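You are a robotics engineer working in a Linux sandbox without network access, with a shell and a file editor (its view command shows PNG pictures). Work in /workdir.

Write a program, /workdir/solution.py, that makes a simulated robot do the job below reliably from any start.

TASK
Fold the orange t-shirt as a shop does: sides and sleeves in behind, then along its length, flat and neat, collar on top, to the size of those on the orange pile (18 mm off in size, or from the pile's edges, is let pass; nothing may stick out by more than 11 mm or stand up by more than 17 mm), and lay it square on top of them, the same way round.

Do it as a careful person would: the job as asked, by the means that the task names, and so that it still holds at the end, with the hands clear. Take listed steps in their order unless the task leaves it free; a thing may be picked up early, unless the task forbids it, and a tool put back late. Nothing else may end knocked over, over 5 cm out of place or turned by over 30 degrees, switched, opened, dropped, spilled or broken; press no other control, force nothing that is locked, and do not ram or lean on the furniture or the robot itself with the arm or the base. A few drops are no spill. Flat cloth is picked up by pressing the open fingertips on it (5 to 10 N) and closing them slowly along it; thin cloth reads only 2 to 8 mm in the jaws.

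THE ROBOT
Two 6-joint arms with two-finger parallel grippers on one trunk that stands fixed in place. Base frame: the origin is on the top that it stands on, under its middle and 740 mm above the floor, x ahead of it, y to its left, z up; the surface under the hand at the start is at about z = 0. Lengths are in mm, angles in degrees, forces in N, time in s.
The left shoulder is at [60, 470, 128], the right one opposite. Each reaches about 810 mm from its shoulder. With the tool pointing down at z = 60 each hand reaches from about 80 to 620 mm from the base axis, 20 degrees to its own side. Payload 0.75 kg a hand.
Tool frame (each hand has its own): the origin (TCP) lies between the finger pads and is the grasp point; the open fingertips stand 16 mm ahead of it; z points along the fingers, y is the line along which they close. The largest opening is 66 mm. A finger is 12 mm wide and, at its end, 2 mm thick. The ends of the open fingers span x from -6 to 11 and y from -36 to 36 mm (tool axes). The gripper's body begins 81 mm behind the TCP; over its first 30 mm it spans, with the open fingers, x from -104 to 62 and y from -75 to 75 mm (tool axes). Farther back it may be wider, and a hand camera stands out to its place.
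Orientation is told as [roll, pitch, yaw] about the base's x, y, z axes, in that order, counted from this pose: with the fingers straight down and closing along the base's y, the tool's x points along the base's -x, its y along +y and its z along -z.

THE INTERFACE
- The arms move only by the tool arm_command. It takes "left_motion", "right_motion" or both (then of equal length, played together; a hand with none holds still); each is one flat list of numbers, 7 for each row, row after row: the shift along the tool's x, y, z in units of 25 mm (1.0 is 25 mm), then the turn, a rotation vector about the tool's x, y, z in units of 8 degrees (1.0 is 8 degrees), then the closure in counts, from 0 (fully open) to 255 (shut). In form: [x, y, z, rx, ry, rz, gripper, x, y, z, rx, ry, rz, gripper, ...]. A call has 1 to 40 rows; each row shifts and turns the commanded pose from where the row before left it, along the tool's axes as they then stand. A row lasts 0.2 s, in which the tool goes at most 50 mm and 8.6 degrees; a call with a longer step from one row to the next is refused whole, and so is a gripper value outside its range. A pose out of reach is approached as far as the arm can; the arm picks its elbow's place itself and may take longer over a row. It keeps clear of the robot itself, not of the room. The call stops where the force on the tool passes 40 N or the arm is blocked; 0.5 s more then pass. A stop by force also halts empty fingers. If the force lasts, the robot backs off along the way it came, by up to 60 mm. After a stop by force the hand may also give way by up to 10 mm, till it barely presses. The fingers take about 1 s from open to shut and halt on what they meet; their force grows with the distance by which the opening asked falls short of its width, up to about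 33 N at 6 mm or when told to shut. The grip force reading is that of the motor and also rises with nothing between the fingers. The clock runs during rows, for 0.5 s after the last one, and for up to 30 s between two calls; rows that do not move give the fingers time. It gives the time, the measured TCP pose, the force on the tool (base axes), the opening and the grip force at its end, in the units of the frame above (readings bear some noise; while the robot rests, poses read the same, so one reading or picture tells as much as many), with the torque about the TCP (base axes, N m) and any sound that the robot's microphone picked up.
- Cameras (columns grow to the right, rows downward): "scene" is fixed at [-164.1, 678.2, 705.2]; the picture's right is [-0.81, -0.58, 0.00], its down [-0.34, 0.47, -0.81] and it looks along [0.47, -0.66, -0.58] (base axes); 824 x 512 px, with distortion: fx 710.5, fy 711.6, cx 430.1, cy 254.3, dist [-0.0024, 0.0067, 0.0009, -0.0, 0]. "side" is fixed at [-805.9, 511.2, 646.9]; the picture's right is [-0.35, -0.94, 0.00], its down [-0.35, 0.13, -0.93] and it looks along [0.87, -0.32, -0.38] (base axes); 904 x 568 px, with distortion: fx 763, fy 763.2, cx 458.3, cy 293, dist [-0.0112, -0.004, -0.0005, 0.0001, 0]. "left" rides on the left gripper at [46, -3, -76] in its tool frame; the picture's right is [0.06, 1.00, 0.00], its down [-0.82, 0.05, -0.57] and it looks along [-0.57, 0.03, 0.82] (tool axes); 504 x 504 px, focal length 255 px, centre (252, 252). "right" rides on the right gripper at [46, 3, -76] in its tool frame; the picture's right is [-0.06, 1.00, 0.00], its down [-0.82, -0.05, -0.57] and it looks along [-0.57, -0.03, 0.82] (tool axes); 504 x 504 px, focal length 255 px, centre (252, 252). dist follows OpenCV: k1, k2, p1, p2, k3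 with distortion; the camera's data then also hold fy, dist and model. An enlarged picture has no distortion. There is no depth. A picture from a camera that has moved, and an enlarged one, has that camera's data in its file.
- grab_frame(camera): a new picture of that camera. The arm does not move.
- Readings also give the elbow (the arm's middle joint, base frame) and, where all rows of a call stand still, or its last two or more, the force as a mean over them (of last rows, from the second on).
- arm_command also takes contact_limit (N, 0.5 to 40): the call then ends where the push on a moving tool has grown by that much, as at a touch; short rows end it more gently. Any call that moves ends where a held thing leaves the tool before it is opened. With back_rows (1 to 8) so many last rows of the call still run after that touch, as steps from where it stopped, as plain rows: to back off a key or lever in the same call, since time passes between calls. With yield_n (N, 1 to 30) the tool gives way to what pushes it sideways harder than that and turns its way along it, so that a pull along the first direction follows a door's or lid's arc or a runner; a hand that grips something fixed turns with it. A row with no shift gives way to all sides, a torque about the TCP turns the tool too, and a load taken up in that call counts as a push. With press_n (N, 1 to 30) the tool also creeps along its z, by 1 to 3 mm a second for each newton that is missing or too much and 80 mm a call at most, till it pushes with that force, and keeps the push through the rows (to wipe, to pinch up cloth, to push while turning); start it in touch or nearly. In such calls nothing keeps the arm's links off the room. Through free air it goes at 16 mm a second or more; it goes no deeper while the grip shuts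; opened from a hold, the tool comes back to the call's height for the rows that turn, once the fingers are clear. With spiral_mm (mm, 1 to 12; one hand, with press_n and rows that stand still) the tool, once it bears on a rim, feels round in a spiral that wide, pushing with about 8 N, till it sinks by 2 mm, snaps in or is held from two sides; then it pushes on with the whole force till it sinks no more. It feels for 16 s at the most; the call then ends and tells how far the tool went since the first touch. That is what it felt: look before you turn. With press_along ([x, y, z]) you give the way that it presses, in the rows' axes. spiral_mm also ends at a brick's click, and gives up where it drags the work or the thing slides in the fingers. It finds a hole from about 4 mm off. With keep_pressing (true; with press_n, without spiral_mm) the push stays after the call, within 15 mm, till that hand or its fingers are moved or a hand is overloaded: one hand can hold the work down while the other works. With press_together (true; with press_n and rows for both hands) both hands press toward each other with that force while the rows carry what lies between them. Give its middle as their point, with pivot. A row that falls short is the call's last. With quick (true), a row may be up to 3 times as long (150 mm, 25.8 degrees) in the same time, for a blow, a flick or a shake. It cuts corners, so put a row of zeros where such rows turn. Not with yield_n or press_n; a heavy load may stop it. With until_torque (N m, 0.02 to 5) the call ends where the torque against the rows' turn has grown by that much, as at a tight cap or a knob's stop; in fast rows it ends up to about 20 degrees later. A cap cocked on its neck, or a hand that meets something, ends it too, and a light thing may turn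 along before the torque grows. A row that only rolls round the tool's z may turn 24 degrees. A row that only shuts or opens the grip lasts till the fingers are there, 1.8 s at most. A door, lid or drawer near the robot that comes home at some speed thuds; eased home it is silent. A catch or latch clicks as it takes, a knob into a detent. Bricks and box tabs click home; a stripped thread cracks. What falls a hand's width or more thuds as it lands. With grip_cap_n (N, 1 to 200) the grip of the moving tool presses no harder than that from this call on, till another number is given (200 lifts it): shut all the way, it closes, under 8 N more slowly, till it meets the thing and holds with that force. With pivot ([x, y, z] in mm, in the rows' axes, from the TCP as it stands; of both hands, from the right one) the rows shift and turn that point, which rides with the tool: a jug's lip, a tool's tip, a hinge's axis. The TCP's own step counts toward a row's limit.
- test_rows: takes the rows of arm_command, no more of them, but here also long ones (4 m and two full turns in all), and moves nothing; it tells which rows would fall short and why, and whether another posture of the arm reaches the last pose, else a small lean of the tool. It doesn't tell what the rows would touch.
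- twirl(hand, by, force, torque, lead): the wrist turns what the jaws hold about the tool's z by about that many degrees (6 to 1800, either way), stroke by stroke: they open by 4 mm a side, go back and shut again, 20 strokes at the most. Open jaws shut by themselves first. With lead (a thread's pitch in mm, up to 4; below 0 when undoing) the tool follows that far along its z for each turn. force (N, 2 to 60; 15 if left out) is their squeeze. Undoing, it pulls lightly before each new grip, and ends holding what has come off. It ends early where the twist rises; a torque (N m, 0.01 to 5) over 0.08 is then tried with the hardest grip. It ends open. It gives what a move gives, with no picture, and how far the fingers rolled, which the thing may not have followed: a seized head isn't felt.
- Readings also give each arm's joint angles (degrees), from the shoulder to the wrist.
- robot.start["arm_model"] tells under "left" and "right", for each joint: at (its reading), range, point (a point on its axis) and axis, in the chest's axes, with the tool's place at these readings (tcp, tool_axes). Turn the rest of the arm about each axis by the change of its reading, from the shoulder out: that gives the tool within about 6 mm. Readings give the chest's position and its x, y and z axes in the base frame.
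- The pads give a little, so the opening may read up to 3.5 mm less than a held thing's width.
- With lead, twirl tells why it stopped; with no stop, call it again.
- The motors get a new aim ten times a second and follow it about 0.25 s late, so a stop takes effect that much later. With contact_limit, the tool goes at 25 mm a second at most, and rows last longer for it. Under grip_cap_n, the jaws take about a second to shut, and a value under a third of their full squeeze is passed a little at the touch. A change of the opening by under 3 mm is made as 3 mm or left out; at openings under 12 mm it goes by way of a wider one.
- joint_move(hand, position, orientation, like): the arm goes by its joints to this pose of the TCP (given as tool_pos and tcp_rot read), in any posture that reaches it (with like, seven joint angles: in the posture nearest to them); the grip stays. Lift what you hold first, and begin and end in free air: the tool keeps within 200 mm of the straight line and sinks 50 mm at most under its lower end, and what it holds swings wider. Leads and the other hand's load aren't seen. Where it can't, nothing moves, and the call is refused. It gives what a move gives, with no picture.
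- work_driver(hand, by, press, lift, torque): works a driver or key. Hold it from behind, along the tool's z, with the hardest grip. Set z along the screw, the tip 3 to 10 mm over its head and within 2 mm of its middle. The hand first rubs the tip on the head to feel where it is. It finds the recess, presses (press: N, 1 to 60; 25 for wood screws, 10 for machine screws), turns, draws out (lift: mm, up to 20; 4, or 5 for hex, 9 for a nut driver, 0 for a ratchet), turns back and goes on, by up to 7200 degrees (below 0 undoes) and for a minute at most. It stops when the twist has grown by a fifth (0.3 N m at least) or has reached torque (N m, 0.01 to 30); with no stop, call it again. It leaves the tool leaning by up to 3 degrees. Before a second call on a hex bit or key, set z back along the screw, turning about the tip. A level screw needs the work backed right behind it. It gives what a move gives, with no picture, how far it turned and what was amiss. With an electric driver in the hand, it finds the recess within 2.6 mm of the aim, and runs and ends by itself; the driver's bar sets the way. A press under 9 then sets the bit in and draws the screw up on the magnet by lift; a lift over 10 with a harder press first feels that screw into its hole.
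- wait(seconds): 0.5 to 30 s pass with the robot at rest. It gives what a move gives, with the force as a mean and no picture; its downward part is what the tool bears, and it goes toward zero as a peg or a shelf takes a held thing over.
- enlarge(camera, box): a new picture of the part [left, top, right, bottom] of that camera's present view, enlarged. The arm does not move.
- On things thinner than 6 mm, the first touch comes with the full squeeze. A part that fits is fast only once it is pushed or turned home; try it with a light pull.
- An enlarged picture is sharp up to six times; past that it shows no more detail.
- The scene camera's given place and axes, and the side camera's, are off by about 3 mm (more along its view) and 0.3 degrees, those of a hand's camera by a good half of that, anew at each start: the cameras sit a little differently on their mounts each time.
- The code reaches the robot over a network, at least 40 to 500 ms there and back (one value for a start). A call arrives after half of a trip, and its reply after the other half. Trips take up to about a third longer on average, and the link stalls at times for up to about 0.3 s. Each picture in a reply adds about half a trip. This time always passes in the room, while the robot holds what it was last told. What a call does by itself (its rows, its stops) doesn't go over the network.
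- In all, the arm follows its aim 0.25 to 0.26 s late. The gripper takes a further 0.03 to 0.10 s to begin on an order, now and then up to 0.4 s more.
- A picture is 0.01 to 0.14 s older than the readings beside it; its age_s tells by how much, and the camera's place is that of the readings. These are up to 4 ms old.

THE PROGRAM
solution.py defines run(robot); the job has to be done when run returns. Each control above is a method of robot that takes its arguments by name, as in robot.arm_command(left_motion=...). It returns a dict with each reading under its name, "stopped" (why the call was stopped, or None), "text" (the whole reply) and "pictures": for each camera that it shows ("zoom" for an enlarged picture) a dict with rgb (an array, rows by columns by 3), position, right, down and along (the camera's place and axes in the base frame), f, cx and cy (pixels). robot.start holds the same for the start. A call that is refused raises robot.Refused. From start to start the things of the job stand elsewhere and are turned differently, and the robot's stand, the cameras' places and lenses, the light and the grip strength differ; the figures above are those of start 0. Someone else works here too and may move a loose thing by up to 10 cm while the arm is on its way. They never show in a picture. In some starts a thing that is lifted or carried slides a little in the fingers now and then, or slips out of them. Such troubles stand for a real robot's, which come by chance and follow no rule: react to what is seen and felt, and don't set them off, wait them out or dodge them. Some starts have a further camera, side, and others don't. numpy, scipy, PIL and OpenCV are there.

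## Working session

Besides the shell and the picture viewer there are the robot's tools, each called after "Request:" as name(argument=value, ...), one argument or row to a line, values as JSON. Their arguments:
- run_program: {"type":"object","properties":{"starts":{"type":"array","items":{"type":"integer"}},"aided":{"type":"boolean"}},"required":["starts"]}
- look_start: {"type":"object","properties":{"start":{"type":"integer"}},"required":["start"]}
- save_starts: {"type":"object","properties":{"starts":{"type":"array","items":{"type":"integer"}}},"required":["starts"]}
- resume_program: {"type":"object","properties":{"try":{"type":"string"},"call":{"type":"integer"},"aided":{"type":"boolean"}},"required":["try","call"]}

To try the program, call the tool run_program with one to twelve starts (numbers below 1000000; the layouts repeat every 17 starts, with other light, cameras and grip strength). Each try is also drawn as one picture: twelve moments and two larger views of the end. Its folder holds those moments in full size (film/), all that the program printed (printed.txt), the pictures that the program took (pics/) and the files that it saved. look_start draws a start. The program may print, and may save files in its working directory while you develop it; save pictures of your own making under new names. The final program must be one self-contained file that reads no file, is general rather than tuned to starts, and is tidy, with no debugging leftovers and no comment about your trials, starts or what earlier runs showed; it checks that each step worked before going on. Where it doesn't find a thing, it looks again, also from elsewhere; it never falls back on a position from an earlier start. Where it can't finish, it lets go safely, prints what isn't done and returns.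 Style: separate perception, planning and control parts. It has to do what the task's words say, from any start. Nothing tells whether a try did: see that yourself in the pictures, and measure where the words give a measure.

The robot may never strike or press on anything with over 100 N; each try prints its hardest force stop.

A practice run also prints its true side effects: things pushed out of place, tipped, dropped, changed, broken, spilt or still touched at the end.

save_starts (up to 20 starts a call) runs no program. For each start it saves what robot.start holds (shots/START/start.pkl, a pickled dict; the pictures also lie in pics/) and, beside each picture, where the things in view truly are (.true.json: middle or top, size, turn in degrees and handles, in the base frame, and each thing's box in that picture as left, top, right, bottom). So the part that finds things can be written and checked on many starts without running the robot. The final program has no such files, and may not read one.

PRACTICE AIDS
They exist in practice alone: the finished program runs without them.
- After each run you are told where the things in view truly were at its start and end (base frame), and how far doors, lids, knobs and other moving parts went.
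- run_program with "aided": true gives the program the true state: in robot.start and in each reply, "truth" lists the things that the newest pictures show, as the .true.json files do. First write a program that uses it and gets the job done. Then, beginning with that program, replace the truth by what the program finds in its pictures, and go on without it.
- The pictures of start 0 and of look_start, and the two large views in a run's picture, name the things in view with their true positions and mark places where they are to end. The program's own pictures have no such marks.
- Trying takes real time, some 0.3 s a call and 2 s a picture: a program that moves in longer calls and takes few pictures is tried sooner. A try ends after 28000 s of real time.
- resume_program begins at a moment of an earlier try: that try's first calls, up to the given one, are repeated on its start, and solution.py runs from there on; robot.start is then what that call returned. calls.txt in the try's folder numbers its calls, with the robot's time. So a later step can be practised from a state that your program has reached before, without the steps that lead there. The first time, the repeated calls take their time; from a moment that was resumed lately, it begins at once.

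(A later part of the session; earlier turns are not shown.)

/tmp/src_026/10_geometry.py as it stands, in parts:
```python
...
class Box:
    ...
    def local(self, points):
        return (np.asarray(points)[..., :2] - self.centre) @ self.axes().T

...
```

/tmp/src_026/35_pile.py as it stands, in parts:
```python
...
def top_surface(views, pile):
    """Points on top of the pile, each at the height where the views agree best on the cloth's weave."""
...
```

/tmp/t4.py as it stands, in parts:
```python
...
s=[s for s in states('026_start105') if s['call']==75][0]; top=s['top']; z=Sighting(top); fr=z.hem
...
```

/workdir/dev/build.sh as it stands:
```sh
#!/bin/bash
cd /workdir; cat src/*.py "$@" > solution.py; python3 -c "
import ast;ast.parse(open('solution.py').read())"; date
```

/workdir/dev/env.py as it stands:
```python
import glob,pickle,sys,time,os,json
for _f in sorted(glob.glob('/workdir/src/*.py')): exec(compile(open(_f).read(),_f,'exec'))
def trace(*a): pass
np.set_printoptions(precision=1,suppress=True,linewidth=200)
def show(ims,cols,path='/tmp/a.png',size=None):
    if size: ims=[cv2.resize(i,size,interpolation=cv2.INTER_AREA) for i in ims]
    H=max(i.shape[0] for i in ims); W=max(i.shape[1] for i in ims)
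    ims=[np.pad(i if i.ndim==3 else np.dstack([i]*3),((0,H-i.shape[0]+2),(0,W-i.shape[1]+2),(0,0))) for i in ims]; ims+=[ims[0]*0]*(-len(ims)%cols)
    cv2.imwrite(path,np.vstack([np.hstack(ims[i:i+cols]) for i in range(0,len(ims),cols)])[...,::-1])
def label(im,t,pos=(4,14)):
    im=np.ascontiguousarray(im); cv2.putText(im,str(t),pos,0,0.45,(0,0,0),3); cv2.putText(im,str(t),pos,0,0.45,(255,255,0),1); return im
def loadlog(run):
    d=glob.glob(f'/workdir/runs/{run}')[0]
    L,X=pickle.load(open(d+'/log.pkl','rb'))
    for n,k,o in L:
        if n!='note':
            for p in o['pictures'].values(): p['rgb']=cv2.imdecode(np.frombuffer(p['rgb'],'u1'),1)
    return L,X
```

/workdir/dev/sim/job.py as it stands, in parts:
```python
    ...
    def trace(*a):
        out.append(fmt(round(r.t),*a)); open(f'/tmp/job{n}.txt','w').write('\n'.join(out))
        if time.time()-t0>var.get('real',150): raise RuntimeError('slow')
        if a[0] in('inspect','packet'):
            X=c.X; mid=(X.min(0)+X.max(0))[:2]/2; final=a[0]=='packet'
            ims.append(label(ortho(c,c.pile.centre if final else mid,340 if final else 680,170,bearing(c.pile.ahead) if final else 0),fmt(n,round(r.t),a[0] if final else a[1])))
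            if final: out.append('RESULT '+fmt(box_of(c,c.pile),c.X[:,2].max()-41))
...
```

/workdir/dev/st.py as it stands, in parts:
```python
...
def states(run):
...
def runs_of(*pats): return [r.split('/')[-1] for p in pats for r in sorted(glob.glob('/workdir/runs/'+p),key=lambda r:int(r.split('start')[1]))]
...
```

```bash
cd /workdir; echo "TIME_LIMIT, TIME_FOR_AN_ATTEMPT = 580., 110." > /tmp/v.py; dev/build.sh dev/e9.py /tmp/v.py; python3 -m pyflakes solution.py 2>/dev/null | head; python3 -c "import ast;ast.parse(open('solution.py').read())"; cp -r src src_029
```

```text
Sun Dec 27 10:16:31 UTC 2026
```

Request:
run_program(
  starts=[119,120,121,123,125,127,128,129,130,131,134,135],
)

```text
start 119: the program ran to its end; ended at 661 s after 239 calls; force stops 0; side effects: none; picture: runs/029_start119/film.png
truly, at the start (base frame, mm): orange t-shirt middle [161.0, 112.0, 30.0], its own corners (two of the hem, then the upper outer ends) [[84.0, 135.0, 2.0], [149.0, 83.0, 4.0], [147.0, 26.0, 1.0], [109.0, 203.0, 1.0]], the middle of its top edge [260.0, 84.0, 9.0], 18% lying open; folded orange t-shirt middle [115.0, -216.0, 31.0], turned -113.0 degrees; folded orange t-shirt middle [121.0, -223.0, 10.0], turned -116.0 degrees
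truly, at the end (base frame, mm): orange t-shirt middle [367.0, -8.0, 8.0], its own corners (two of the hem, then the upper outer ends) [[463.0, 259.0, 13.0], [264.0, 109.0, 12.0], [409.0, -254.0, 3.0], [159.0, 67.0, 4.0]], the middle of its top edge [306.0, -176.0, 2.0], 61% lying open; folded orange t-shirt middle [124.0, -219.0, 31.0], turned -116.0 degrees; folded orange t-shirt middle [129.0, -224.0, 10.0], turned -118.0 degrees
Trying again, since the left hand holds no cloth.
Not done: the shirt could not be spread and folded.
real 4773

start 120: the program ran to its end; ended at 394 s after 200 calls; force stops 0; side effects: none; picture: runs/029_start120/film.png
truly, at the start (base frame, mm): orange t-shirt middle [164.0, 128.0, 30.0], its own corners (two of the hem, then the upper outer ends) [[195.0, 53.0, 2.0], [194.0, 136.0, 4.0], [240.0, 170.0, 1.0], [126.0, 30.0, 1.0]], the middle of its top edge [124.0, 222.0, 9.0], 18% lying open; folded orange t-shirt middle [524.0, 236.0, 31.0], turned 59.0 degrees; folded orange t-shirt middle [513.0, 244.0, 10.0], turned 56.0 degrees
truly, at the end (base frame, mm): orange t-shirt middle [526.0, 228.0, 55.0], its own corners (two of the hem, then the upper outer ends) [[425.0, 231.0, 53.0], [464.0, 346.0, 43.0], [515.0, 314.0, 53.0], [467.0, 257.0, 66.0]], the middle of its top edge [423.0, 291.0, 33.0], 25% lying open; folded orange t-shirt middle [532.0, 228.0, 31.0], turned 60.0 degrees; folded orange t-shirt middle [529.0, 222.0, 10.0], turned 58.0 degrees
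The shirt lies folded on the pile.
real 3015

start 121: the program ran to its end; ended at 355 s after 199 calls; force stops 0; side effects: none; picture: runs/029_start121/film.png
truly, at the start (base frame, mm): orange t-shirt middle [209.0, 102.0, 30.0], its own corners (two of the hem, then the upper outer ends) [[133.0, 128.0, 2.0], [196.0, 74.0, 4.0], [191.0, 18.0, 1.0], [161.0, 195.0, 1.0]], the middle of its top edge [306.0, 70.0, 9.0], 18% lying open; folded orange t-shirt middle [143.0, -210.0, 31.0], turned -64.0 degrees; folded orange t-shirt middle [156.0, -212.0, 10.0], turned -67.0 degrees
truly, at the end (base frame, mm): orange t-shirt middle [154.0, -229.0, 55.0], its own corners (two of the hem, then the upper outer ends) [[238.0, -173.0, 46.0], [272.0, -202.0, 53.0], [190.0, -202.0, 51.0], [172.0, -215.0, 51.0]], the middle of its top edge [256.0, -184.0, 46.0], 26% lying open; folded orange t-shirt middle [151.0, -215.0, 31.0], turned -60.0 degrees; folded orange t-shirt middle [159.0, -215.0, 10.0], turned -64.0 degrees
The shirt lies folded on the pile.
real 2781

start 123: the program ran to its end; ended at 483 s after 226 calls; force stops 0; side effects: none; picture: runs/029_start123/film.png
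truly, at the start (base frame, mm): orange t-shirt middle [194.0, 106.0, 30.0], its own corners (two of the hem, then the upper outer ends) [[259.0, 60.0, 2.0], [214.0, 129.0, 4.0], [235.0, 182.0, 1.0], [214.0, 3.0, 1.0]], the middle of its top edge [110.0, 164.0, 9.0], 18% lying open; folded orange t-shirt middle [416.0, 351.0, 31.0], turned 32.0 degrees; folded orange t-shirt middle [420.0, 367.0, 10.0], turned 30.0 degrees
truly, at the end (base frame, mm): orange t-shirt middle [432.0, 341.0, 55.0], its own corners (two of the hem, then the upper outer ends) [[331.0, 416.0, 44.0], [423.0, 450.0, 46.0], [414.0, 369.0, 51.0], [402.0, 370.0, 49.0]], the middle of its top edge [402.0, 460.0, 42.0], 27% lying open; folded orange t-shirt middle [426.0, 334.0, 31.0], turned 30.0 degrees; folded orange t-shirt middle [429.0, 347.0, 10.0], turned 27.0 degrees
Trying again, since the cloth is out of reach.
The shirt lies folded on the pile.
real 3601

start 125: the program ran to its end; ended at 572 s after 249 calls; force stops 0; side effects: none; picture: runs/029_start125/film.png
truly, at the start (base frame, mm): orange t-shirt middle [170.0, 101.0, 30.0], its own corners (two of the hem, then the upper outer ends) [[188.0, 23.0, 2.0], [200.0, 105.0, 4.0], [251.0, 131.0, 1.0], [117.0, 10.0, 1.0]], the middle of its top edge [145.0, 200.0, 9.0], 18% lying open; folded orange t-shirt middle [504.0, 395.0, 31.0], turned 66.0 degrees; folded orange t-shirt middle [494.0, 404.0, 10.0], turned 64.0 degrees
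truly, at the end (base frame, mm): orange t-shirt middle [513.0, 386.0, 55.0], its own corners (two of the hem, then the upper outer ends) [[409.0, 388.0, 45.0], [428.0, 473.0, 53.0], [479.0, 377.0, 53.0], [467.0, 405.0, 65.0]], the middle of its top edge [409.0, 441.0, 52.0], 25% lying open; folded orange t-shirt middle [518.0, 386.0, 31.0], turned 69.0 degrees; folded orange t-shirt middle [511.0, 402.0, 10.0], turned 66.0 degrees
Trying again, since the cloth is out of reach.
Trying again, since the left hand holds no cloth.
The shirt lies folded on the pile.
real 4601

start 127: the program ran to its end; ended at 713 s after 328 calls; force stops 0; side effects: none; picture: runs/029_start127/film.png
truly, at the start (base frame, mm): orange t-shirt middle [288.0, -97.0, 30.0], its own corners (two of the hem, then the upper outer ends) [[369.0, -98.0, 2.0], [292.0, -67.0, 4.0], [279.0, -11.0, 1.0], [364.0, -170.0, 1.0]], the middle of its top edge [186.0, -97.0, 9.0], 18% lying open; folded orange t-shirt middle [224.0, 268.0, 31.0], turned 103.0 degrees; folded orange t-shirt middle [211.0, 266.0, 10.0], turned 100.0 degrees
truly, at the end (base frame, mm): orange t-shirt middle [244.0, 251.0, 57.0], its own corners (two of the hem, then the upper outer ends) [[177.0, 189.0, 47.0], [129.0, 291.0, 45.0], [173.0, 304.0, 51.0], [208.0, 262.0, 51.0]], the middle of its top edge [128.0, 232.0, 51.0], 26% lying open; folded orange t-shirt middle [237.0, 253.0, 31.0], turned 104.0 degrees; folded orange t-shirt middle [219.0, 249.0, 10.0], turned 101.0 degrees
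The shirt lies folded on the pile.
real 5540

start 128: the program ran to its end; ended at 312 s after 166 calls; force stops 0; side effects: none; picture: runs/029_start128/film.png
truly, at the start (base frame, mm): orange t-shirt middle [350.0, -129.0, 30.0], its own corners (two of the hem, then the upper outer ends) [[284.0, -83.0, 2.0], [329.0, -152.0, 4.0], [309.0, -205.0, 1.0], [328.0, -26.0, 1.0]], the middle of its top edge [434.0, -186.0, 9.0], 18% lying open; folded orange t-shirt middle [323.0, -436.0, 31.0], turned -67.0 degrees; folded orange t-shirt middle [336.0, -437.0, 10.0], turned -70.0 degrees
truly, at the end (base frame, mm): orange t-shirt middle [324.0, -432.0, 57.0], its own corners (two of the hem, then the upper outer ends) [[395.0, -336.0, 57.0], [440.0, -429.0, 43.0], [403.0, -447.0, 54.0], [348.0, -390.0, 56.0]], the middle of its top edge [430.0, -377.0, 44.0], 26% lying open; folded orange t-shirt middle [332.0, -432.0, 31.0], turned -65.0 degrees; folded orange t-shirt middle [342.0, -438.0, 10.0], turned -68.0 degrees
The shirt lies folded on the pile.
real 2532

start 129: the program ran to its end; ended at 513 s after 230 calls; force stops 0; side effects: none; picture: runs/029_start129/film.png
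truly, at the start (base frame, mm): orange t-shirt middle [148.0, 47.0, 30.0], its own corners (two of the hem, then the upper outer ends) [[229.0, 39.0, 2.0], [155.0, 78.0, 4.0], [147.0, 134.0, 1.0], [217.0, -32.0, 1.0]], the middle of its top edge [47.0, 56.0, 9.0], 18% lying open; folded orange t-shirt middle [319.0, 432.0, 31.0], turned 81.0 degrees; folded orange t-shirt middle [311.0, 448.0, 10.0], turned 78.0 degrees
truly, at the end (base frame, mm): orange t-shirt middle [332.0, 419.0, 57.0], its own corners (two of the hem, then the upper outer ends) [[230.0, 427.0, 45.0], [227.0, 451.0, 52.0], [305.0, 426.0, 47.0], [289.0, 454.0, 70.0]], the middle of its top edge [220.0, 454.0, 62.0], 24% lying open; folded orange t-shirt middle [326.0, 410.0, 31.0], turned 80.0 degrees; folded orange t-shirt middle [317.0, 430.0, 10.0], turned 78.0 degrees
The shirt lies folded on the pile.
real 3873

start 130: the program ran to its end; ended at 426 s after 193 calls; force stops 0; side effects: none; picture: runs/029_start130/film.png
truly, at the start (base frame, mm): orange t-shirt middle [157.0, -10.0, 30.0], its own corners (two of the hem, then the upper outer ends) [[183.0, -86.0, 2.0], [187.0, -3.0, 4.0], [235.0, 28.0, 1.0], [113.0, -105.0, 1.0]], the middle of its top edge [123.0, 87.0, 9.0], 18% lying open; folded orange t-shirt middle [304.0, 235.0, 31.0], turned 72.0 degrees; folded orange t-shirt middle [296.0, 245.0, 10.0], turned 70.0 degrees
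truly, at the end (base frame, mm): orange t-shirt middle [327.0, 241.0, 56.0], its own corners (two of the hem, then the upper outer ends) [[206.0, 239.0, 43.0], [264.0, 329.0, 47.0], [287.0, 314.0, 58.0], [297.0, 263.0, 61.0]], the middle of its top edge [196.0, 246.0, 41.0], 29% lying open; folded orange t-shirt middle [320.0, 233.0, 31.0], turned 77.0 degrees; folded orange t-shirt middle [311.0, 242.0, 10.0], turned 75.0 degrees
The shirt lies folded on the pile.
real 3150

start 131: the program ran to its end; ended at 443 s after 211 calls; force stops 0; side effects: none; picture: runs/029_start131/film.png
truly, at the start (base frame, mm): orange t-shirt middle [251.0, 93.0, 30.0], its own corners (two of the hem, then the upper outer ends) [[285.0, 20.0, 2.0], [281.0, 103.0, 4.0], [325.0, 138.0, 1.0], [217.0, -6.0, 1.0]], the middle of its top edge [208.0, 186.0, 9.0], 18% lying open; folded orange t-shirt middle [335.0, 434.0, 31.0], turned 53.0 degrees; folded orange t-shirt middle [326.0, 445.0, 10.0], turned 50.0 degrees
truly, at the end (base frame, mm): orange t-shirt middle [355.0, 411.0, 54.0], its own corners (two of the hem, then the upper outer ends) [[253.0, 437.0, 56.0], [333.0, 551.0, 46.0], [313.0, 435.0, 51.0], [348.0, 458.0, 47.0]], the middle of its top edge [264.0, 498.0, 43.0], 28% lying open; folded orange t-shirt middle [350.0, 419.0, 31.0], turned 50.0 degrees; folded orange t-shirt middle [342.0, 432.0, 10.0], turned 47.0 degrees
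The shirt lies folded on the pile.
real 3825

start 134: the program ran to its end; ended at 387 s after 217 calls; force stops 0; side effects: none; picture: runs/029_start134/film.png
truly, at the start (base frame, mm): orange t-shirt middle [322.0, -68.0, 30.0], its own corners (two of the hem, then the upper outer ends) [[243.0, -57.0, 2.0], [315.0, -98.0, 4.0], [321.0, -155.0, 1.0], [257.0, 14.0, 1.0]], the middle of its top edge [424.0, -81.0, 9.0], 18% lying open; folded orange t-shirt middle [304.0, -410.0, 31.0], turned -69.0 degrees; folded orange t-shirt middle [317.0, -409.0, 10.0], turned -72.0 degrees
truly, at the end (base frame, mm): orange t-shirt middle [297.0, -400.0, 57.0], its own corners (two of the hem, then the upper outer ends) [[372.0, -316.0, 50.0], [377.0, -406.0, 50.0], [393.0, -429.0, 49.0], [351.0, -416.0, 59.0]], the middle of its top edge [406.0, -351.0, 44.0], 25% lying open; folded orange t-shirt middle [313.0, -401.0, 31.0], turned -67.0 degrees; folded orange t-shirt middle [325.0, -402.0, 10.0], turned -69.0 degrees
The shirt lies folded on the pile.
real 3192

start 135: the program ran to its end; ended at 424 s after 202 calls; force stops 0; side effects: none; picture: runs/029_start135/film.png
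truly, at the start (base frame, mm): orange t-shirt middle [151.0, 93.0, 30.0], its own corners (two of the hem, then the upper outer ends) [[180.0, 18.0, 2.0], [180.0, 101.0, 4.0], [227.0, 134.0, 1.0], [112.0, -4.0, 1.0]], the middle of its top edge [112.0, 188.0, 9.0], 18% lying open; folded orange t-shirt middle [491.0, 360.0, 31.0], turned 52.0 degrees; folded orange t-shirt middle [482.0, 371.0, 10.0], turned 50.0 degrees
truly, at the end (base frame, mm): orange t-shirt middle [502.0, 356.0, 54.0], its own corners (two of the hem, then the upper outer ends) [[404.0, 388.0, 50.0], [433.0, 459.0, 51.0], [494.0, 410.0, 59.0], [440.0, 386.0, 58.0]], the middle of its top edge [417.0, 449.0, 44.0], 28% lying open; folded orange t-shirt middle [506.0, 358.0, 31.0], turned 54.0 degrees; folded orange t-shirt middle [500.0, 360.0, 10.0], turned 52.0 degrees
The shirt lies folded on the pile.
real 3141
```

```bash
cd /workdir; for d in runs/029_start*; do echo -n "${d##*t}: "; grep -E "^# (span|shake|seen|lay (hem|sleeve)|first |second|trouble|failed|stack|packet|pat |dragged \[)" $d/trace.txt | grep -v "first options" | awk '{ if($2=="span") printf "%d ",$3; else if($2=="shake") printf "S%d ",$3; else if($2=="seen") {s="[";for(i=3;i<=NF;i++) if($i!="None") s=s substr($i,1,3) ","; printf "%s] ",s} else if($2=="lay") printf "%s ",toupper($3); else if($2=="dragged") printf "d "; else printf "%s ",$2 }'; echo; done; cat dev/pk.py; OMP_NUM_THREADS=1 python3 dev/pk.py 250 stacked,patted,back '029_start*'
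```

```text
119: d [] 420 469 S469 [col,] SLEEVE [hem,339,up,] HEM trouble [hem,214,] HEM [hem,270,] 457 498 S498 [col,up,] SLEEVE [hem,337,up,] HEM [col,hem,334,up,fla,] first second 462 480 S480 failed d 
120: d [] 392 491 S491 [col,] SLEEVE [hem,331,up,] HEM [col,hem,331,up,fla,] first second d stack pat pat packet d 
121: d [] 409 496 S496 [col,] SLEEVE [hem,341,up,] HEM [col,hem,320,up,fla,] first second d stack pat pat packet d pat 
123: d [] trouble [] 439 457 S457 [col,up,] SLEEVE [hem,320,up,] HEM [col,hem,339,up,fla,] first second d stack pat pat pat packet d 
125: [] trouble [] trouble [] 392 411 S414 [col,] 491 S491 [col,up,] SLEEVE [hem,319,up,] HEM [col,hem,323,up,fla,] first second d stack pat packet d pat pat 
127: d [] 404 501 S501 [col,up,] SLEEVE [col,hem,330,up,fla,] first second second 481 S481 [hem,324,] HEM [hem,316,] SLEEVE [] 370 391 S458 [col,up,] SLEEVE [hem,325,up,] HEM [hem,317,up,fla,] first second d stack packet d pat 
128: [] 447 467 S467 [col,] SLEEVE [hem,330,up,] HEM [col,hem,332,up,fla,] first second d stack packet d 
129: [] 411 490 S490 [hem,342,] HEM [col,hem,305,] SLEEVE [hem,341,up,] HEM [col,hem,333,up,] SLEEVE [hem,333,up,] HEM [hem,334,up,fla,] first second d stack pat pat packet d pat 
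130: d [] 331 464 S464 [col,up,] SLEEVE [hem,328,up,] HEM [col,hem,348,up,fla,] first second d stack pat packet d pat 
131: [] 317 467 S467 [hem,288,] 531 S531 [col,up,] SLEEVE [hem,339,up,] HEM [col,hem,332,up,fla,] first second d stack pat packet d pat 
134: [] 378 507 S507 [hem,333,] HEM [hem,334,up,] SLEEVE [hem,333,up,] HEM [hem,338,up,fla,] first second d stack pat pat pat packet d pat 
135: d [] 383 515 S515 [col,] SLEEVE [hem,334,up,] HEM [col,hem,327,up,fla,] first second d stack pat packet d pat pat pat 
# usage: pk.py px tags run-globs : top views of the packets in the pile's frame
exec(open('/workdir/dev/st.py').read())
px=int(sys.argv[1]); tags=sys.argv[2].split(','); runs=runs_of(*sys.argv[3:])
def pic(s,z=55.):
    pile=s['pile']; u=np.linspace(190,-190,px); P=at_height(pile.point(u[:,None],u[None,:]),z); best=np.zeros((px,px)); im=np.zeros((px,px,3),'u1')
    for v in s['views']:
        p=v.project(P).astype('f4'); ok=cv2.remap(HAND_WINDOW,p,None,0)>0; d=v.position-P
        q=ok*d[...,2]**3/norm(d)**4; b=q>best; im[b]=cv2.remap(v.rgb,p,None,1)[b]; best[b]=q[b]
    k=px/380; cv2.rectangle(im,(int(px/2-k*PILE_SIZE[1]/2),int(px/2-k*PILE_SIZE[0]/2)),(int(px/2+k*PILE_SIZE[1]/2),int(px/2+k*PILE_SIZE[0]/2)),(0,0,255),1)
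    return label(im,f"{s['run'].split('start')[1]} t{s['t']:.0f} {s['tag']}")
def go(r): return [pic(s) for s in states(r) if s['kind']=='looked' and s['tag'] in tags]
with mp.get_context('fork').Pool(2) as p: R=[x for r in p.map(go,runs,1) for x in r]
show(R,1560//(px+2))
```

View /tmp/a.png

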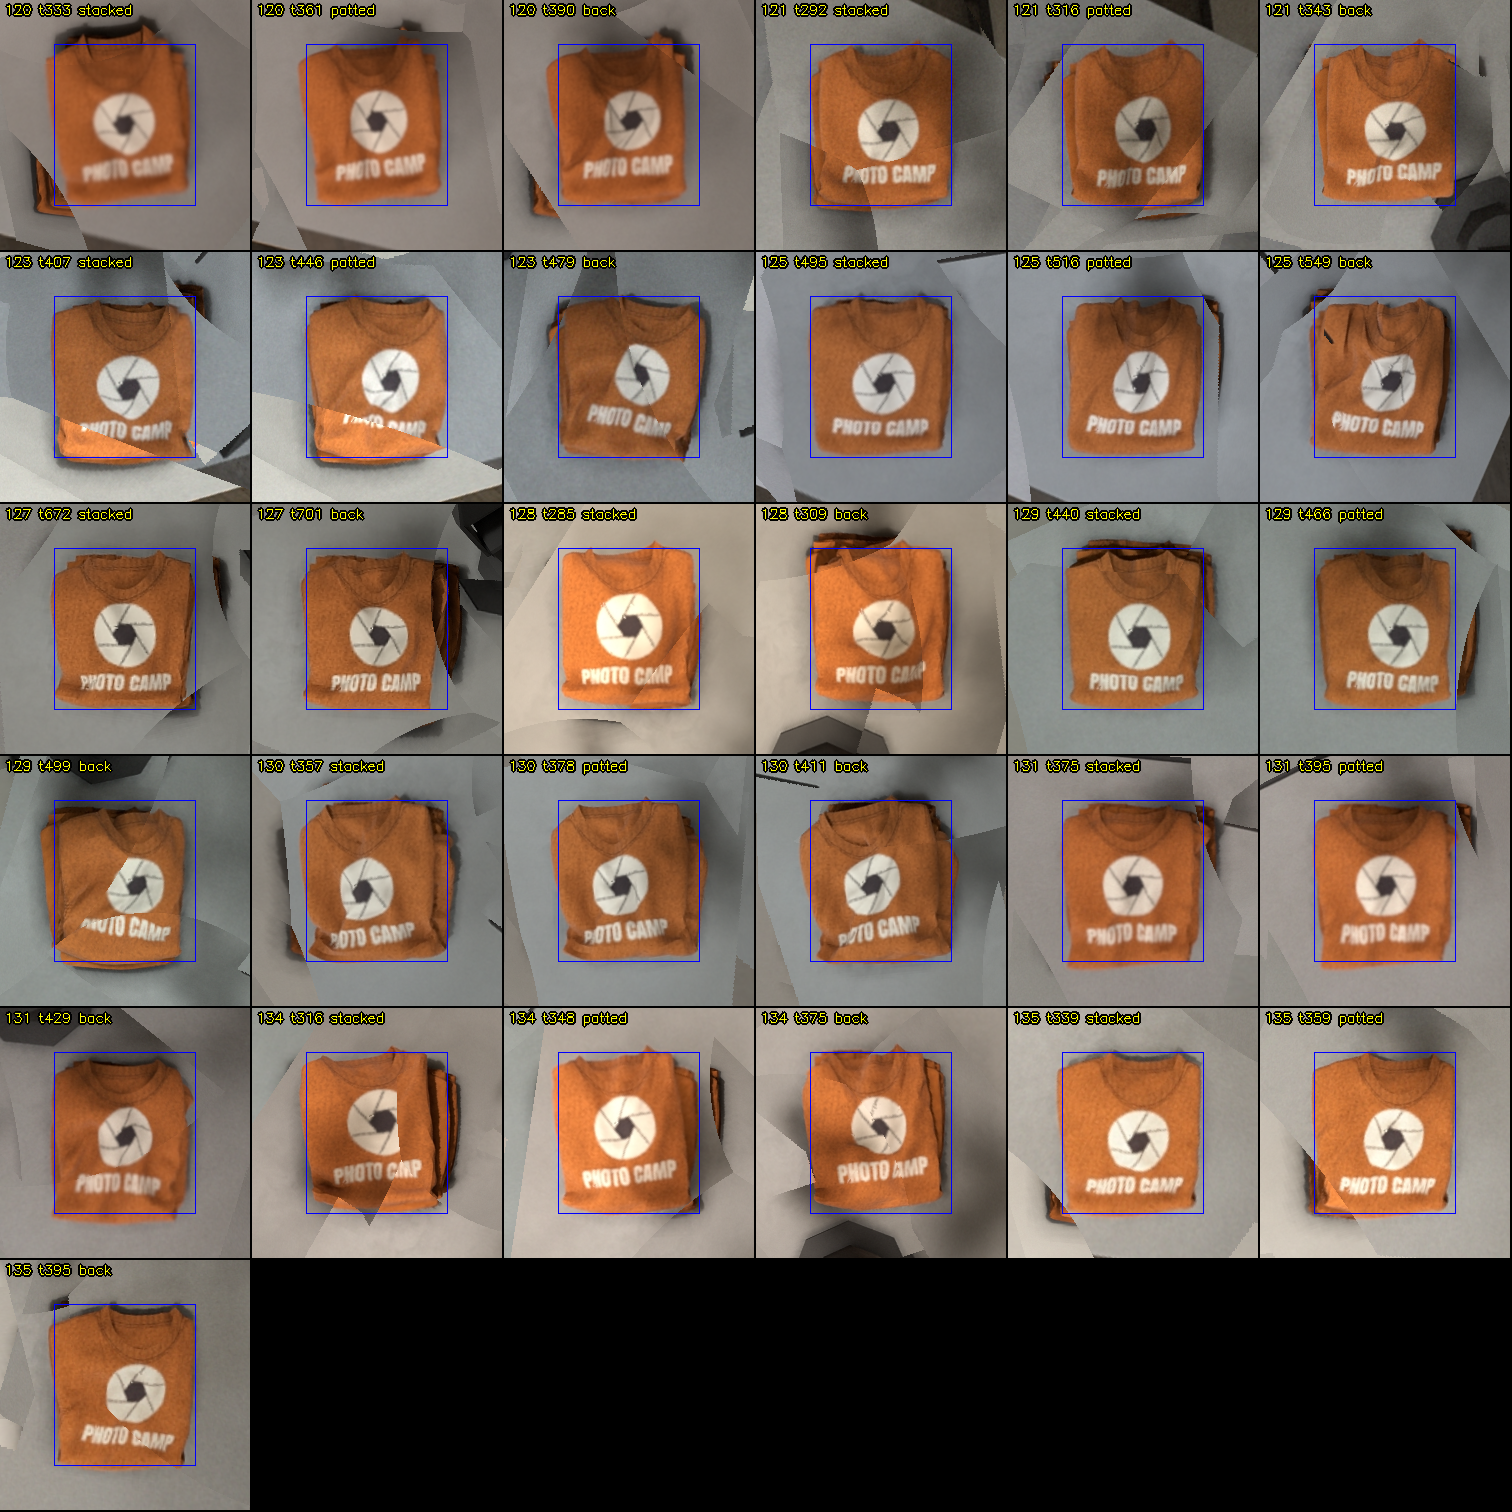

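```bash
cd /workdir; cat dev/meas.py; OMP_NUM_THREADS=1 python3 dev/meas.py '029_start*'; ls runs/029_start120 runs/029_start120/film
```

```text
exec(open('/workdir/dev/st.py').read())
for r in runs_of(*sys.argv[1:]):
    for s in states(r):
        if s['kind']=='looked':
            v,pile=s['views'],s['pile']; mark=find_print(v,pile.centre,LOADED_HEIGHT); S=top_surface(v,pile)
            print(r,s['tag'],'over',overhangs(v,pile,47.).max(1).round(),'low',overhangs(v,pile,20.).max(1).round(),'print',mark and pile.local(mark.centre).round(),'surf',np.percentile(S[:,2],[50,99,100]).round() if len(S) else 0)
029_start120 stacked over [  4.   1.  13. -12.] low [ 1.  6.  7. -4.] print [ 5. -0.] surf [68. 80. 81.]
029_start120 patted over [ 7.  2. 12. -9.] low [ 0.  9.  6. -3.] print [ 8. -2.] surf [66. 74. 76.]
029_start120 back over [  1.   0.  15. -25.] low [  1.   7.  15. -14.] print [ 8. -3.] surf [68. 75. 78.]
029_start121 stacked over [-3.  4.  0.  0.] low [-17.   4.   5.  10.] print [-6. -9.] surf [68. 84. 84.]
029_start121 patted over [-4.  5. -6.  1.] low [-17.   5.   6.   5.] print [ -6. -15.] surf [66. 80. 80.]
029_start121 back over [-2. -5. -1.  2.] low [-10.   1.   1.   0.] print [ -6. -14.] surf [68. 78. 78.]
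029_start123 stacked over [-12.  10.   0.  -1.] low [-17.   1.  -6.   6.] print [-5. -4.] surf [68. 84. 86.]
029_start123 patted over [-11.   4.  -5.  -1.] low [-25.   1.  -6.   2.] print [  3. -21.] surf [70. 78. 78.]
029_start123 back over [-12.   3.  -1.  -2.] low [-5.  7. -3.  3.] print [  4. -19.] surf [70. 80. 82.]
029_start125 stacked over [-14.  -5.   1.  -7.] low [-14.  -1.  -8.   5.] print [-4. -6.] surf [70. 86. 87.]
029_start125 patted over [ -8.  -2. -10.  -7.] low [-13.   5.  -7.   5.] print [ -5. -12.] surf [69. 82. 84.]
029_start125 back over [-12.  -4.   7. -16.] low [-12.  -1.   7. -19.] print [ -5. -11.] surf [68. 82. 84.]
029_start127 stacked over [-8. -1.  7.  0.] low [-1. -5. -1.  2.] print [-8. -2.] surf [78. 86. 87.]
029_start127 back over [-9.  0.  8. -8.] low [-7.  2.  9. -8.] print [-9. -1.] surf [74. 81. 84.]
029_start128 stacked over [ 8. -5. -5. -4.] low [ 2. -4. -6.  1.] print [0. 1.] surf [81. 90. 90.]
029_start128 back over [  9. -11.  -2.  -7.] low [ 5. -3. -2.  2.] print [-0. -0.] surf [75. 84. 84.]
029_start129 stacked over [ -9.  -1.  -6. -10.] low [-3. -5.  0. -9.] print [-11. -12.] surf [72. 92. 93.]
029_start129 patted over [ -8.  -1.  -3. -25.] low [ -5.  -6.   0. -17.] print [ -8. -18.] surf [69. 81. 82.]
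029_start129 back over [-15.   1.   8. -25.] low [-12.   1.  18. -16.] print [-10. -17.] surf [69. 84. 84.]
029_start130 stacked over [ 2. -4. 13. 11.] low [-11.   1.   2.   6.] print [-4. 13.] surf [76. 87. 88.]
029_start130 patted over [ 2. -3. 11. 10.] low [-5.  0.  1.  4.] print [-5. 11.] surf [72. 86. 88.]
029_start130 back over [-3.  4. 15. 11.] low [-3.  9.  8.  2.] print [-6. 10.] surf [72. 86. 88.]
029_start131 stacked over [-10.   4.   4.   1.] low [-2. -1. -5.  2.] print [-4. -1.] surf [70. 80. 84.]
029_start131 patted over [-10.   4.   3.   1.] low [-3. -1. -3.  4.] print [-4. -2.] surf [70. 82. 86.]
029_start131 back over [-25.  17.   6.  -4.] low [-15.  13.   0.   2.] print [-5. -1.] surf [64. 74. 75.]
029_start134 stacked over [ -1.  -5.  10. -13.] low [ 13.  -9.   0. -15.] print [15.  2.] surf [75. 88. 93.]
029_start134 patted over [  0.  -2.  11. -13.] low [ 10.  -8.   0. -16.] print [7. 4.] surf [72. 78. 80.]
029_start134 back over [  5.  -4.  12. -15.] low [ 7. -3. 10. -9.] print [7. 4.] surf [70. 82. 82.]
029_start135 stacked over [-6.  4.  7. -3.] low [-17.   5.  -4.   0.] print [-4. -9.] surf [74. 86. 86.]
029_start135 patted over [-6.  4.  5.  0.] low [-14.   8.  -4.   1.] print [ -2. -14.] surf [70. 81. 86.]
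029_start135 back over [-10.   6.   5.   0.] low [-17.  13.   1.   6.] print [ -5. -16.] surf [70. 80. 82.]
runs/029_start120:
calls.txt
film
film.png
log.pkl
pics
printed.txt
solution.py
trace.txt

runs/029_start120/film:
00_0s.png
01_18s.png
02_46s.png
03_72s.png
04_96s.png
05_118s.png
06_156s.png
07_188s.png
08_233s.png
09_278s.png
10_348s.png
11_394s.png
```

View /workdir/runs/029_start129/film.png

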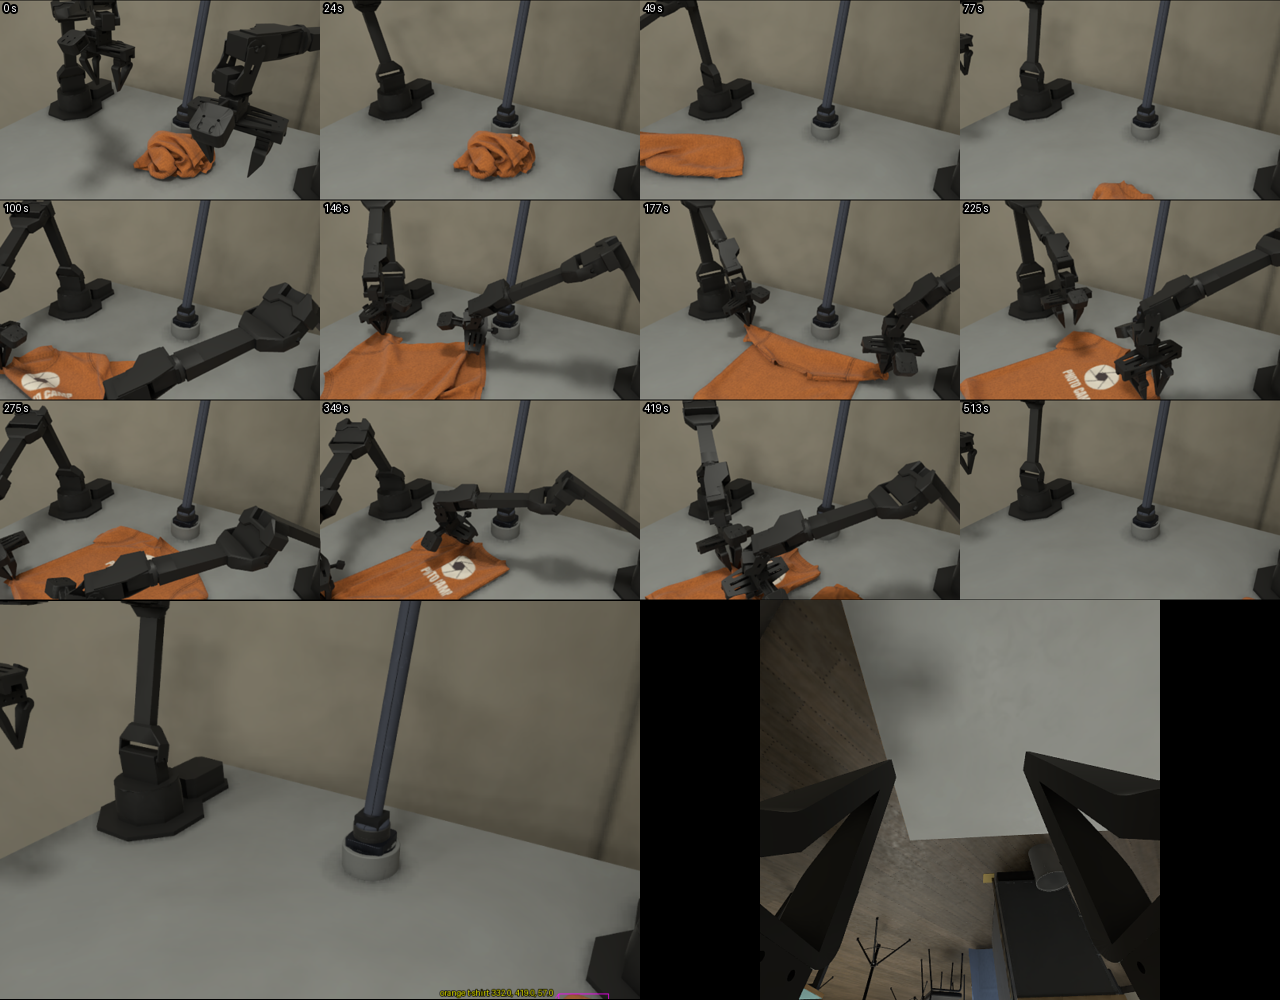

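```bash
cd /workdir; cat dev/pv.py; OMP_NUM_THREADS=1 python3 dev/pv.py 255 back '029_start12[0359]' '029_start13[014]'
```

```text
# usage: pv.py px tag run-globs : rectified raw views of the packets (virtual camera aimed at the pile)
exec(open('/workdir/dev/st.py').read())
px=int(sys.argv[1]); tags=sys.argv[2].split(','); runs=runs_of(*sys.argv[3:])
def pic(s,v):
    c=at_height(s['pile'].centre,35.); a=unit(c-v.position); r=unit(np.cross(a,UP)); d=np.cross(a,r); u=np.linspace(-190,190,px)
    P=c+u[None,:,None]*r+u[:,None,None]*d; im=cv2.remap(v.rgb,v.project(P).astype('f4'),None,cv2.INTER_CUBIC)
    return label(np.clip(im*1.25,0,255).astype('u1'),f"{s['run'].split('start')[1]} {s['tag']} {np.round(s['pile'].local(v.position[:2]))}")
def go(r): return [pic(s,v) for s in [s for s in states(r) if s['kind']=='looked' and s['tag'] in tags][-1:] for v in s['views'][-6:]]
with mp.get_context('fork').Pool(2) as p: R=[x for r in p.map(go,runs,1) for x in r]
show(R,1560//(px+2))
```

View /tmp/a.png

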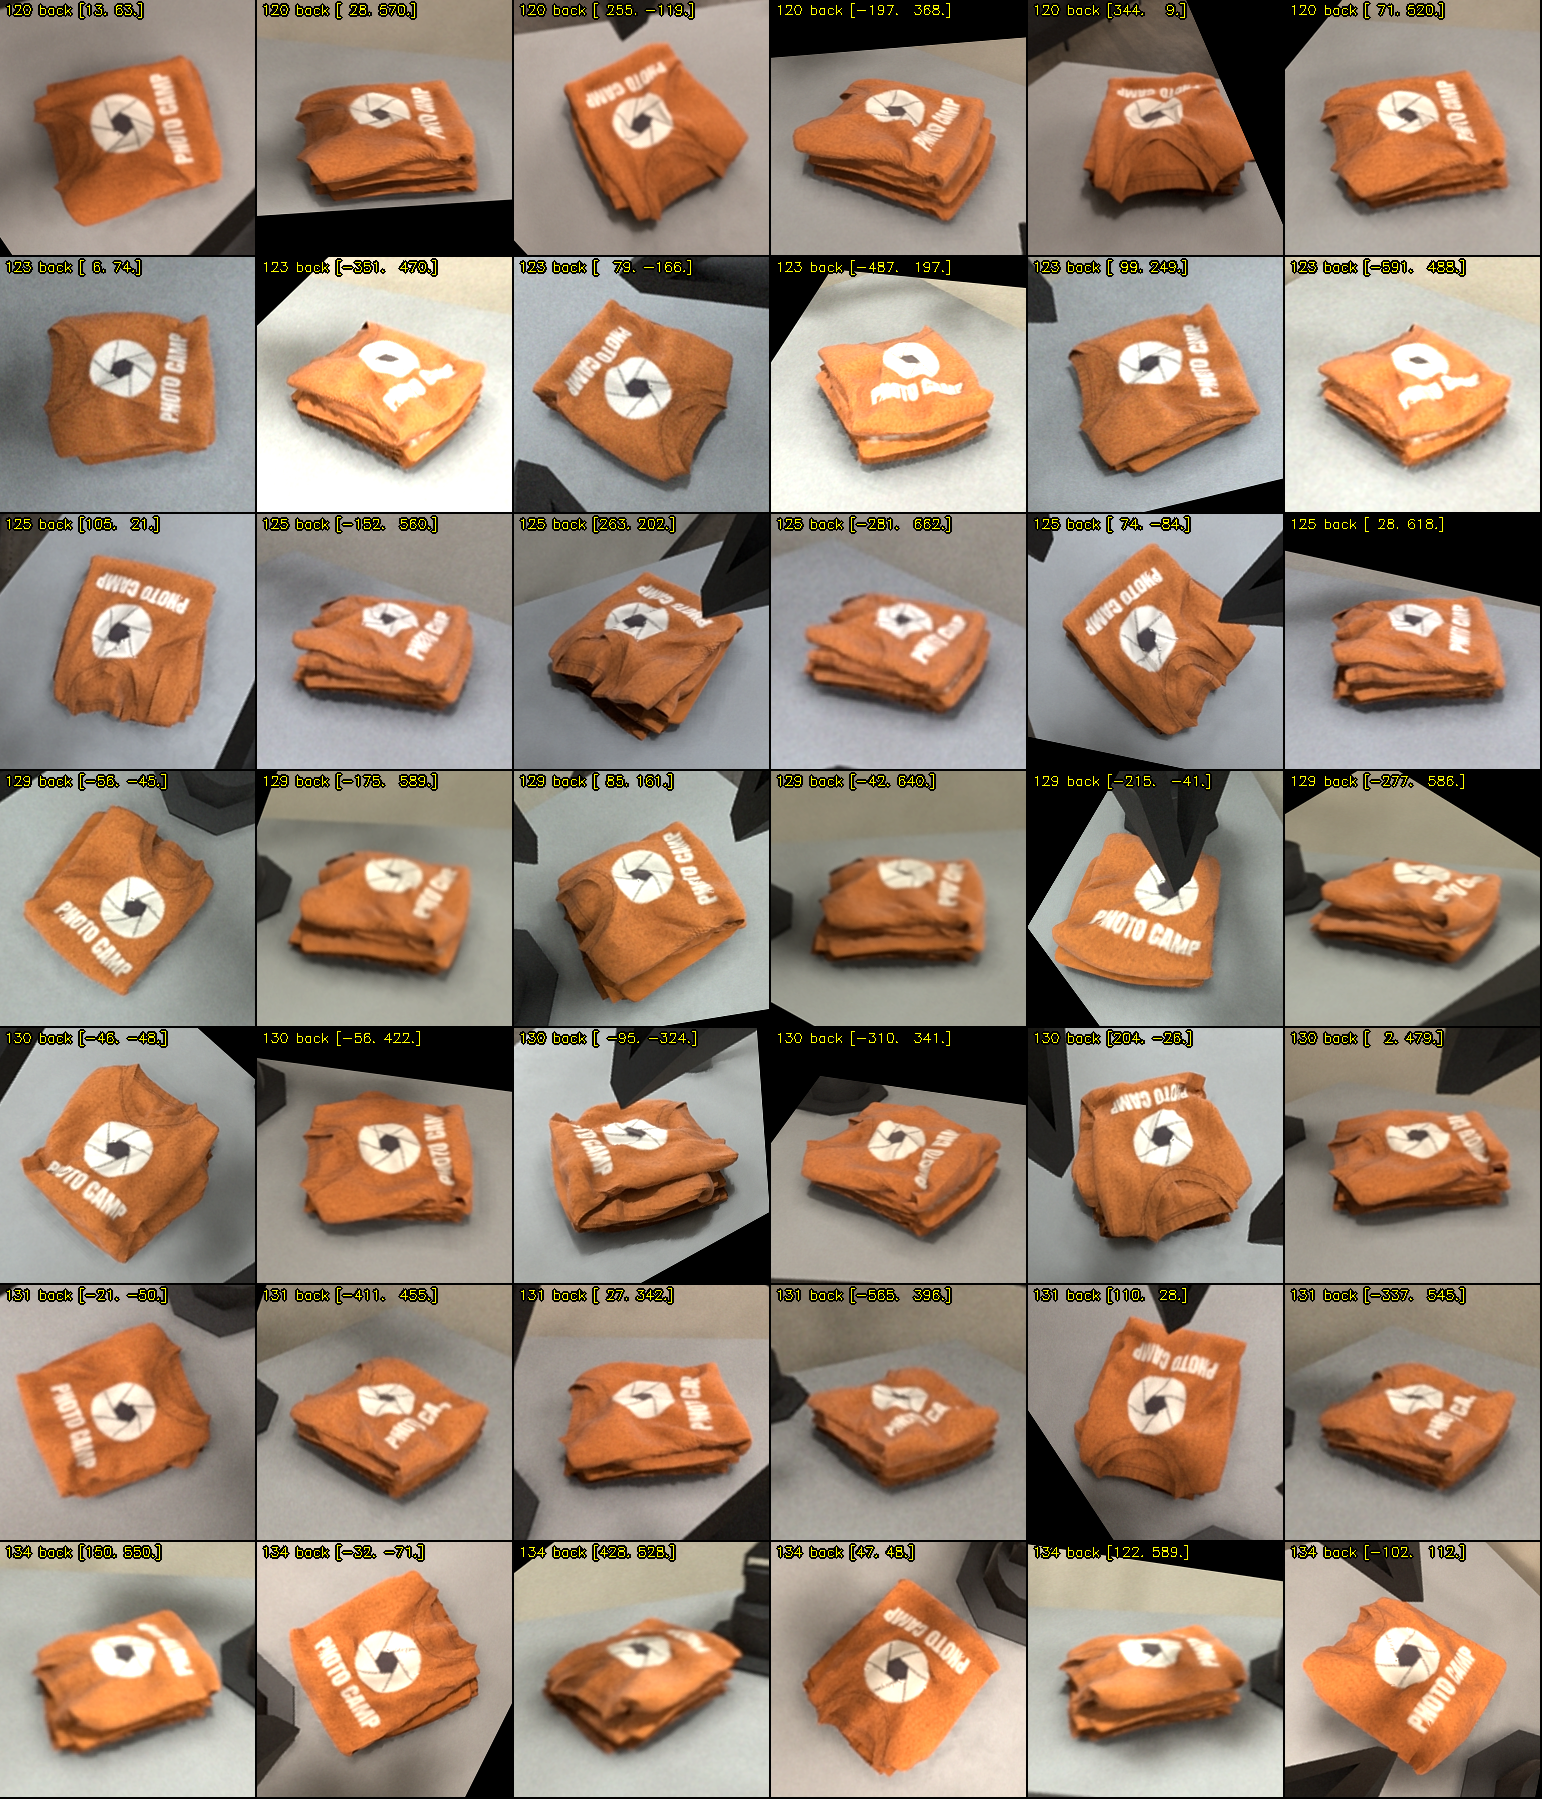

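```bash
cd /workdir; cat > dev/hm.py <<'EOF'
exec(open('/workdir/dev/st.py').read())
px=int(sys.argv[1]); runs=runs_of(*sys.argv[2:])
def pic(s,notes):
    pile=s['pile']; S=top_surface(s['views'],pile); l=pile.local(S[:,:2]); k=px/260.; im=np.zeros((px,px,3),'u1')
    col=cv2.applyColorMap(np.clip((S[:,2]-48)*255/44,0,255).astype('u1')[:,None],cv2.COLORMAP_JET)[:,0,::-1]
    for (a,b),c in zip(l,col): cv2.circle(im,(int(px/2-k*b),int(px/2-k*a)),1,c.tolist(),-1)
    for a,b in notes: cv2.circle(im,(int(px/2-k*b),int(px/2-k*a)),5,(255,255,255),1)
    return label(im,f"{s['run'][-3:]} {s['tag'][:4]} {np.median(S[:,2]):.0f} {S[:,2].max():.0f}")
def go(r):
    T=open(f'/workdir/runs/{r}/trace.txt').read().split('# looked ')[1:]
    return [pic(s,[eval(m) for m in re.findall(r'# pat (\[.*?\])',t)]) for s,t in zip([s for s in states(r) if s['kind']=='looked'],T)]
with mp.get_context('fork').Pool(2) as p: R=[x for r in p.map(go,runs,1) for x in r]
show(R,1560//(px+2))
EOF
OMP_NUM_THREADS=1 python3 dev/hm.py 170 '029_start*'; grep -h -A12 "^# stack" runs/029_start130/trace.txt | grep -E "^#" | cut -c1-200;  grep -h -A8 -m1 "^# pat " runs/029_start123/trace.txt | cut -c1-200
```

```text
# stack [[173.9, -79.6, 0.0], [275.9, -14.1, 0.0]] [226.5, -49.4] 122.7 [457.7, 156.8] 162.9
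# pinched right [0.3, -1.2, -2.4] 4.1 [0.0, 0.0] 13.3 left [6.7, 3.3, -6.9] 6.5 [-32.1, -10.3] 12.3
# placed right [528.6, 69.8, 60.4] [-0.7, -0.7, 3.6] [15.0, 45.0] -3.0 left [561.3, 180.2, 60.6] [3.4, 8.6, 3.4] [-15.0, -45.0] -3.1
# pat [22.0, 15.5] 84.0
177 arm_command rows=16 t=411.9 real=5 {'quick': True} l:[440.0, 106.5, 119.1] F[-9.0, 10.0, -2.5] g35.9 r:[335.7, -459.8, 260.5] F[6.3, -0.2, 2.6] g65.9
178 arm_command rows=3 t=413.3 real=5 {} l:[441.9, 104.2, 88.9] F[2.0, -1.3, 4.0] g35.9
179 arm_command rows=4 t=414.9 real=22 {} l:[447.6, 113.9, 66.1] F[1.4, -4.7, 8.2] g35.7
180 arm_command rows=2 t=416.2 real=24 {} l:[447.9, 113.6, 65.1] F[2.9, -6.4, 14.4] g35.7
181 arm_command rows=4 t=417.8 real=33 {} l:[450.5, 120.9, 111.7] F[-1.0, 1.3, -4.4] g35.9
# pat [-30.0, 9.5] 85.5
182 arm_command rows=1 t=419.0 real=2 {'quick': True} l:[469.0, 63.9, 117.4] F[-11.6, 10.2, -3.2] g35.9 r:[334.9, -459.9, 260.5] F[3.9, -0.1, 1.8] g65.9
183 arm_command rows=3 t=420.4 real=14 {} l:[468.4, 63.7, 74.0] F[11.8, -10.7, 2.2] g35.9
```

View /tmp/a.png

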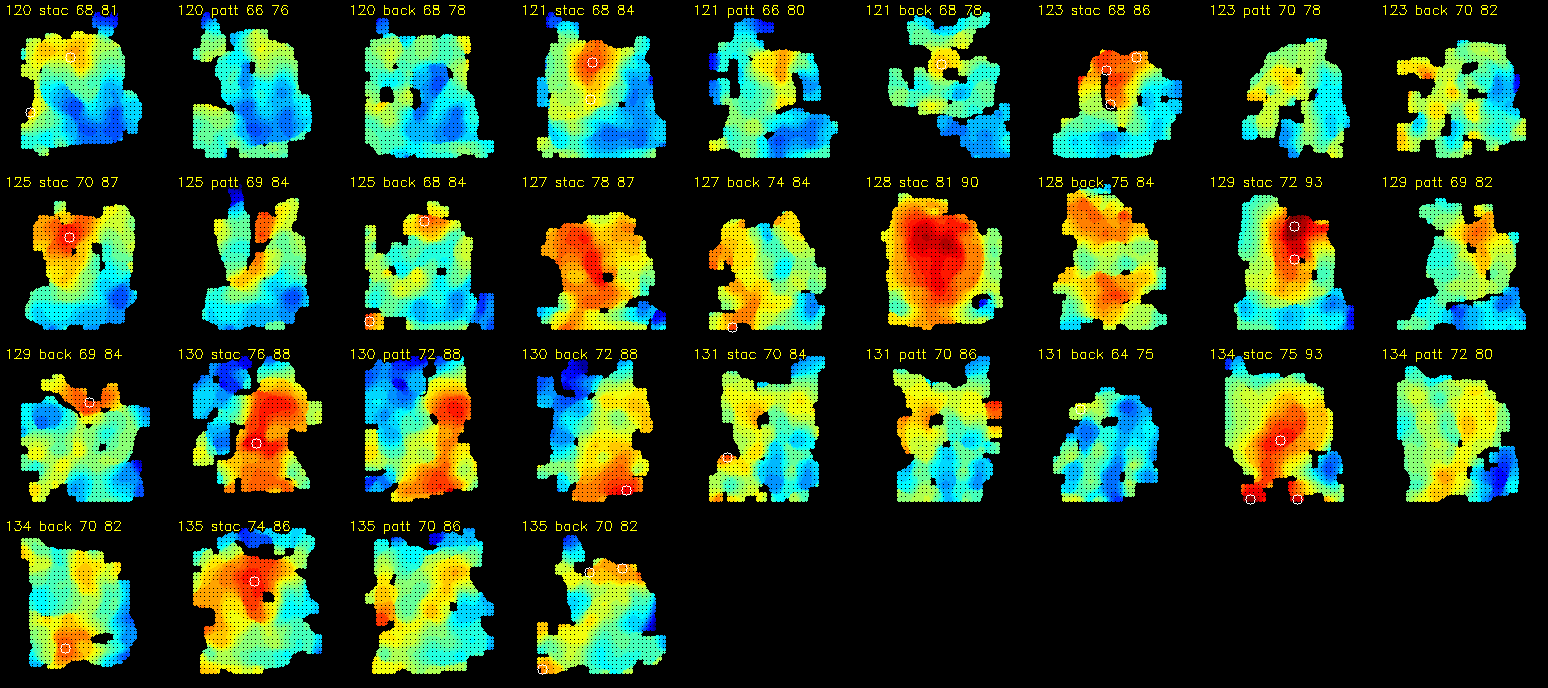

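```bash
cd /workdir; OMP_NUM_THREADS=1 python3 dev/hm.py 170 '026_start10[34579]' '026_start11[56]' '027*' '028*'; cp /tmp/a.png /tmp/b.png; OMP_NUM_THREADS=1 python3 dev/pv.py 255 stacked '029_start12[589]' '029_start13[04]'
```

```text
(no output)
```

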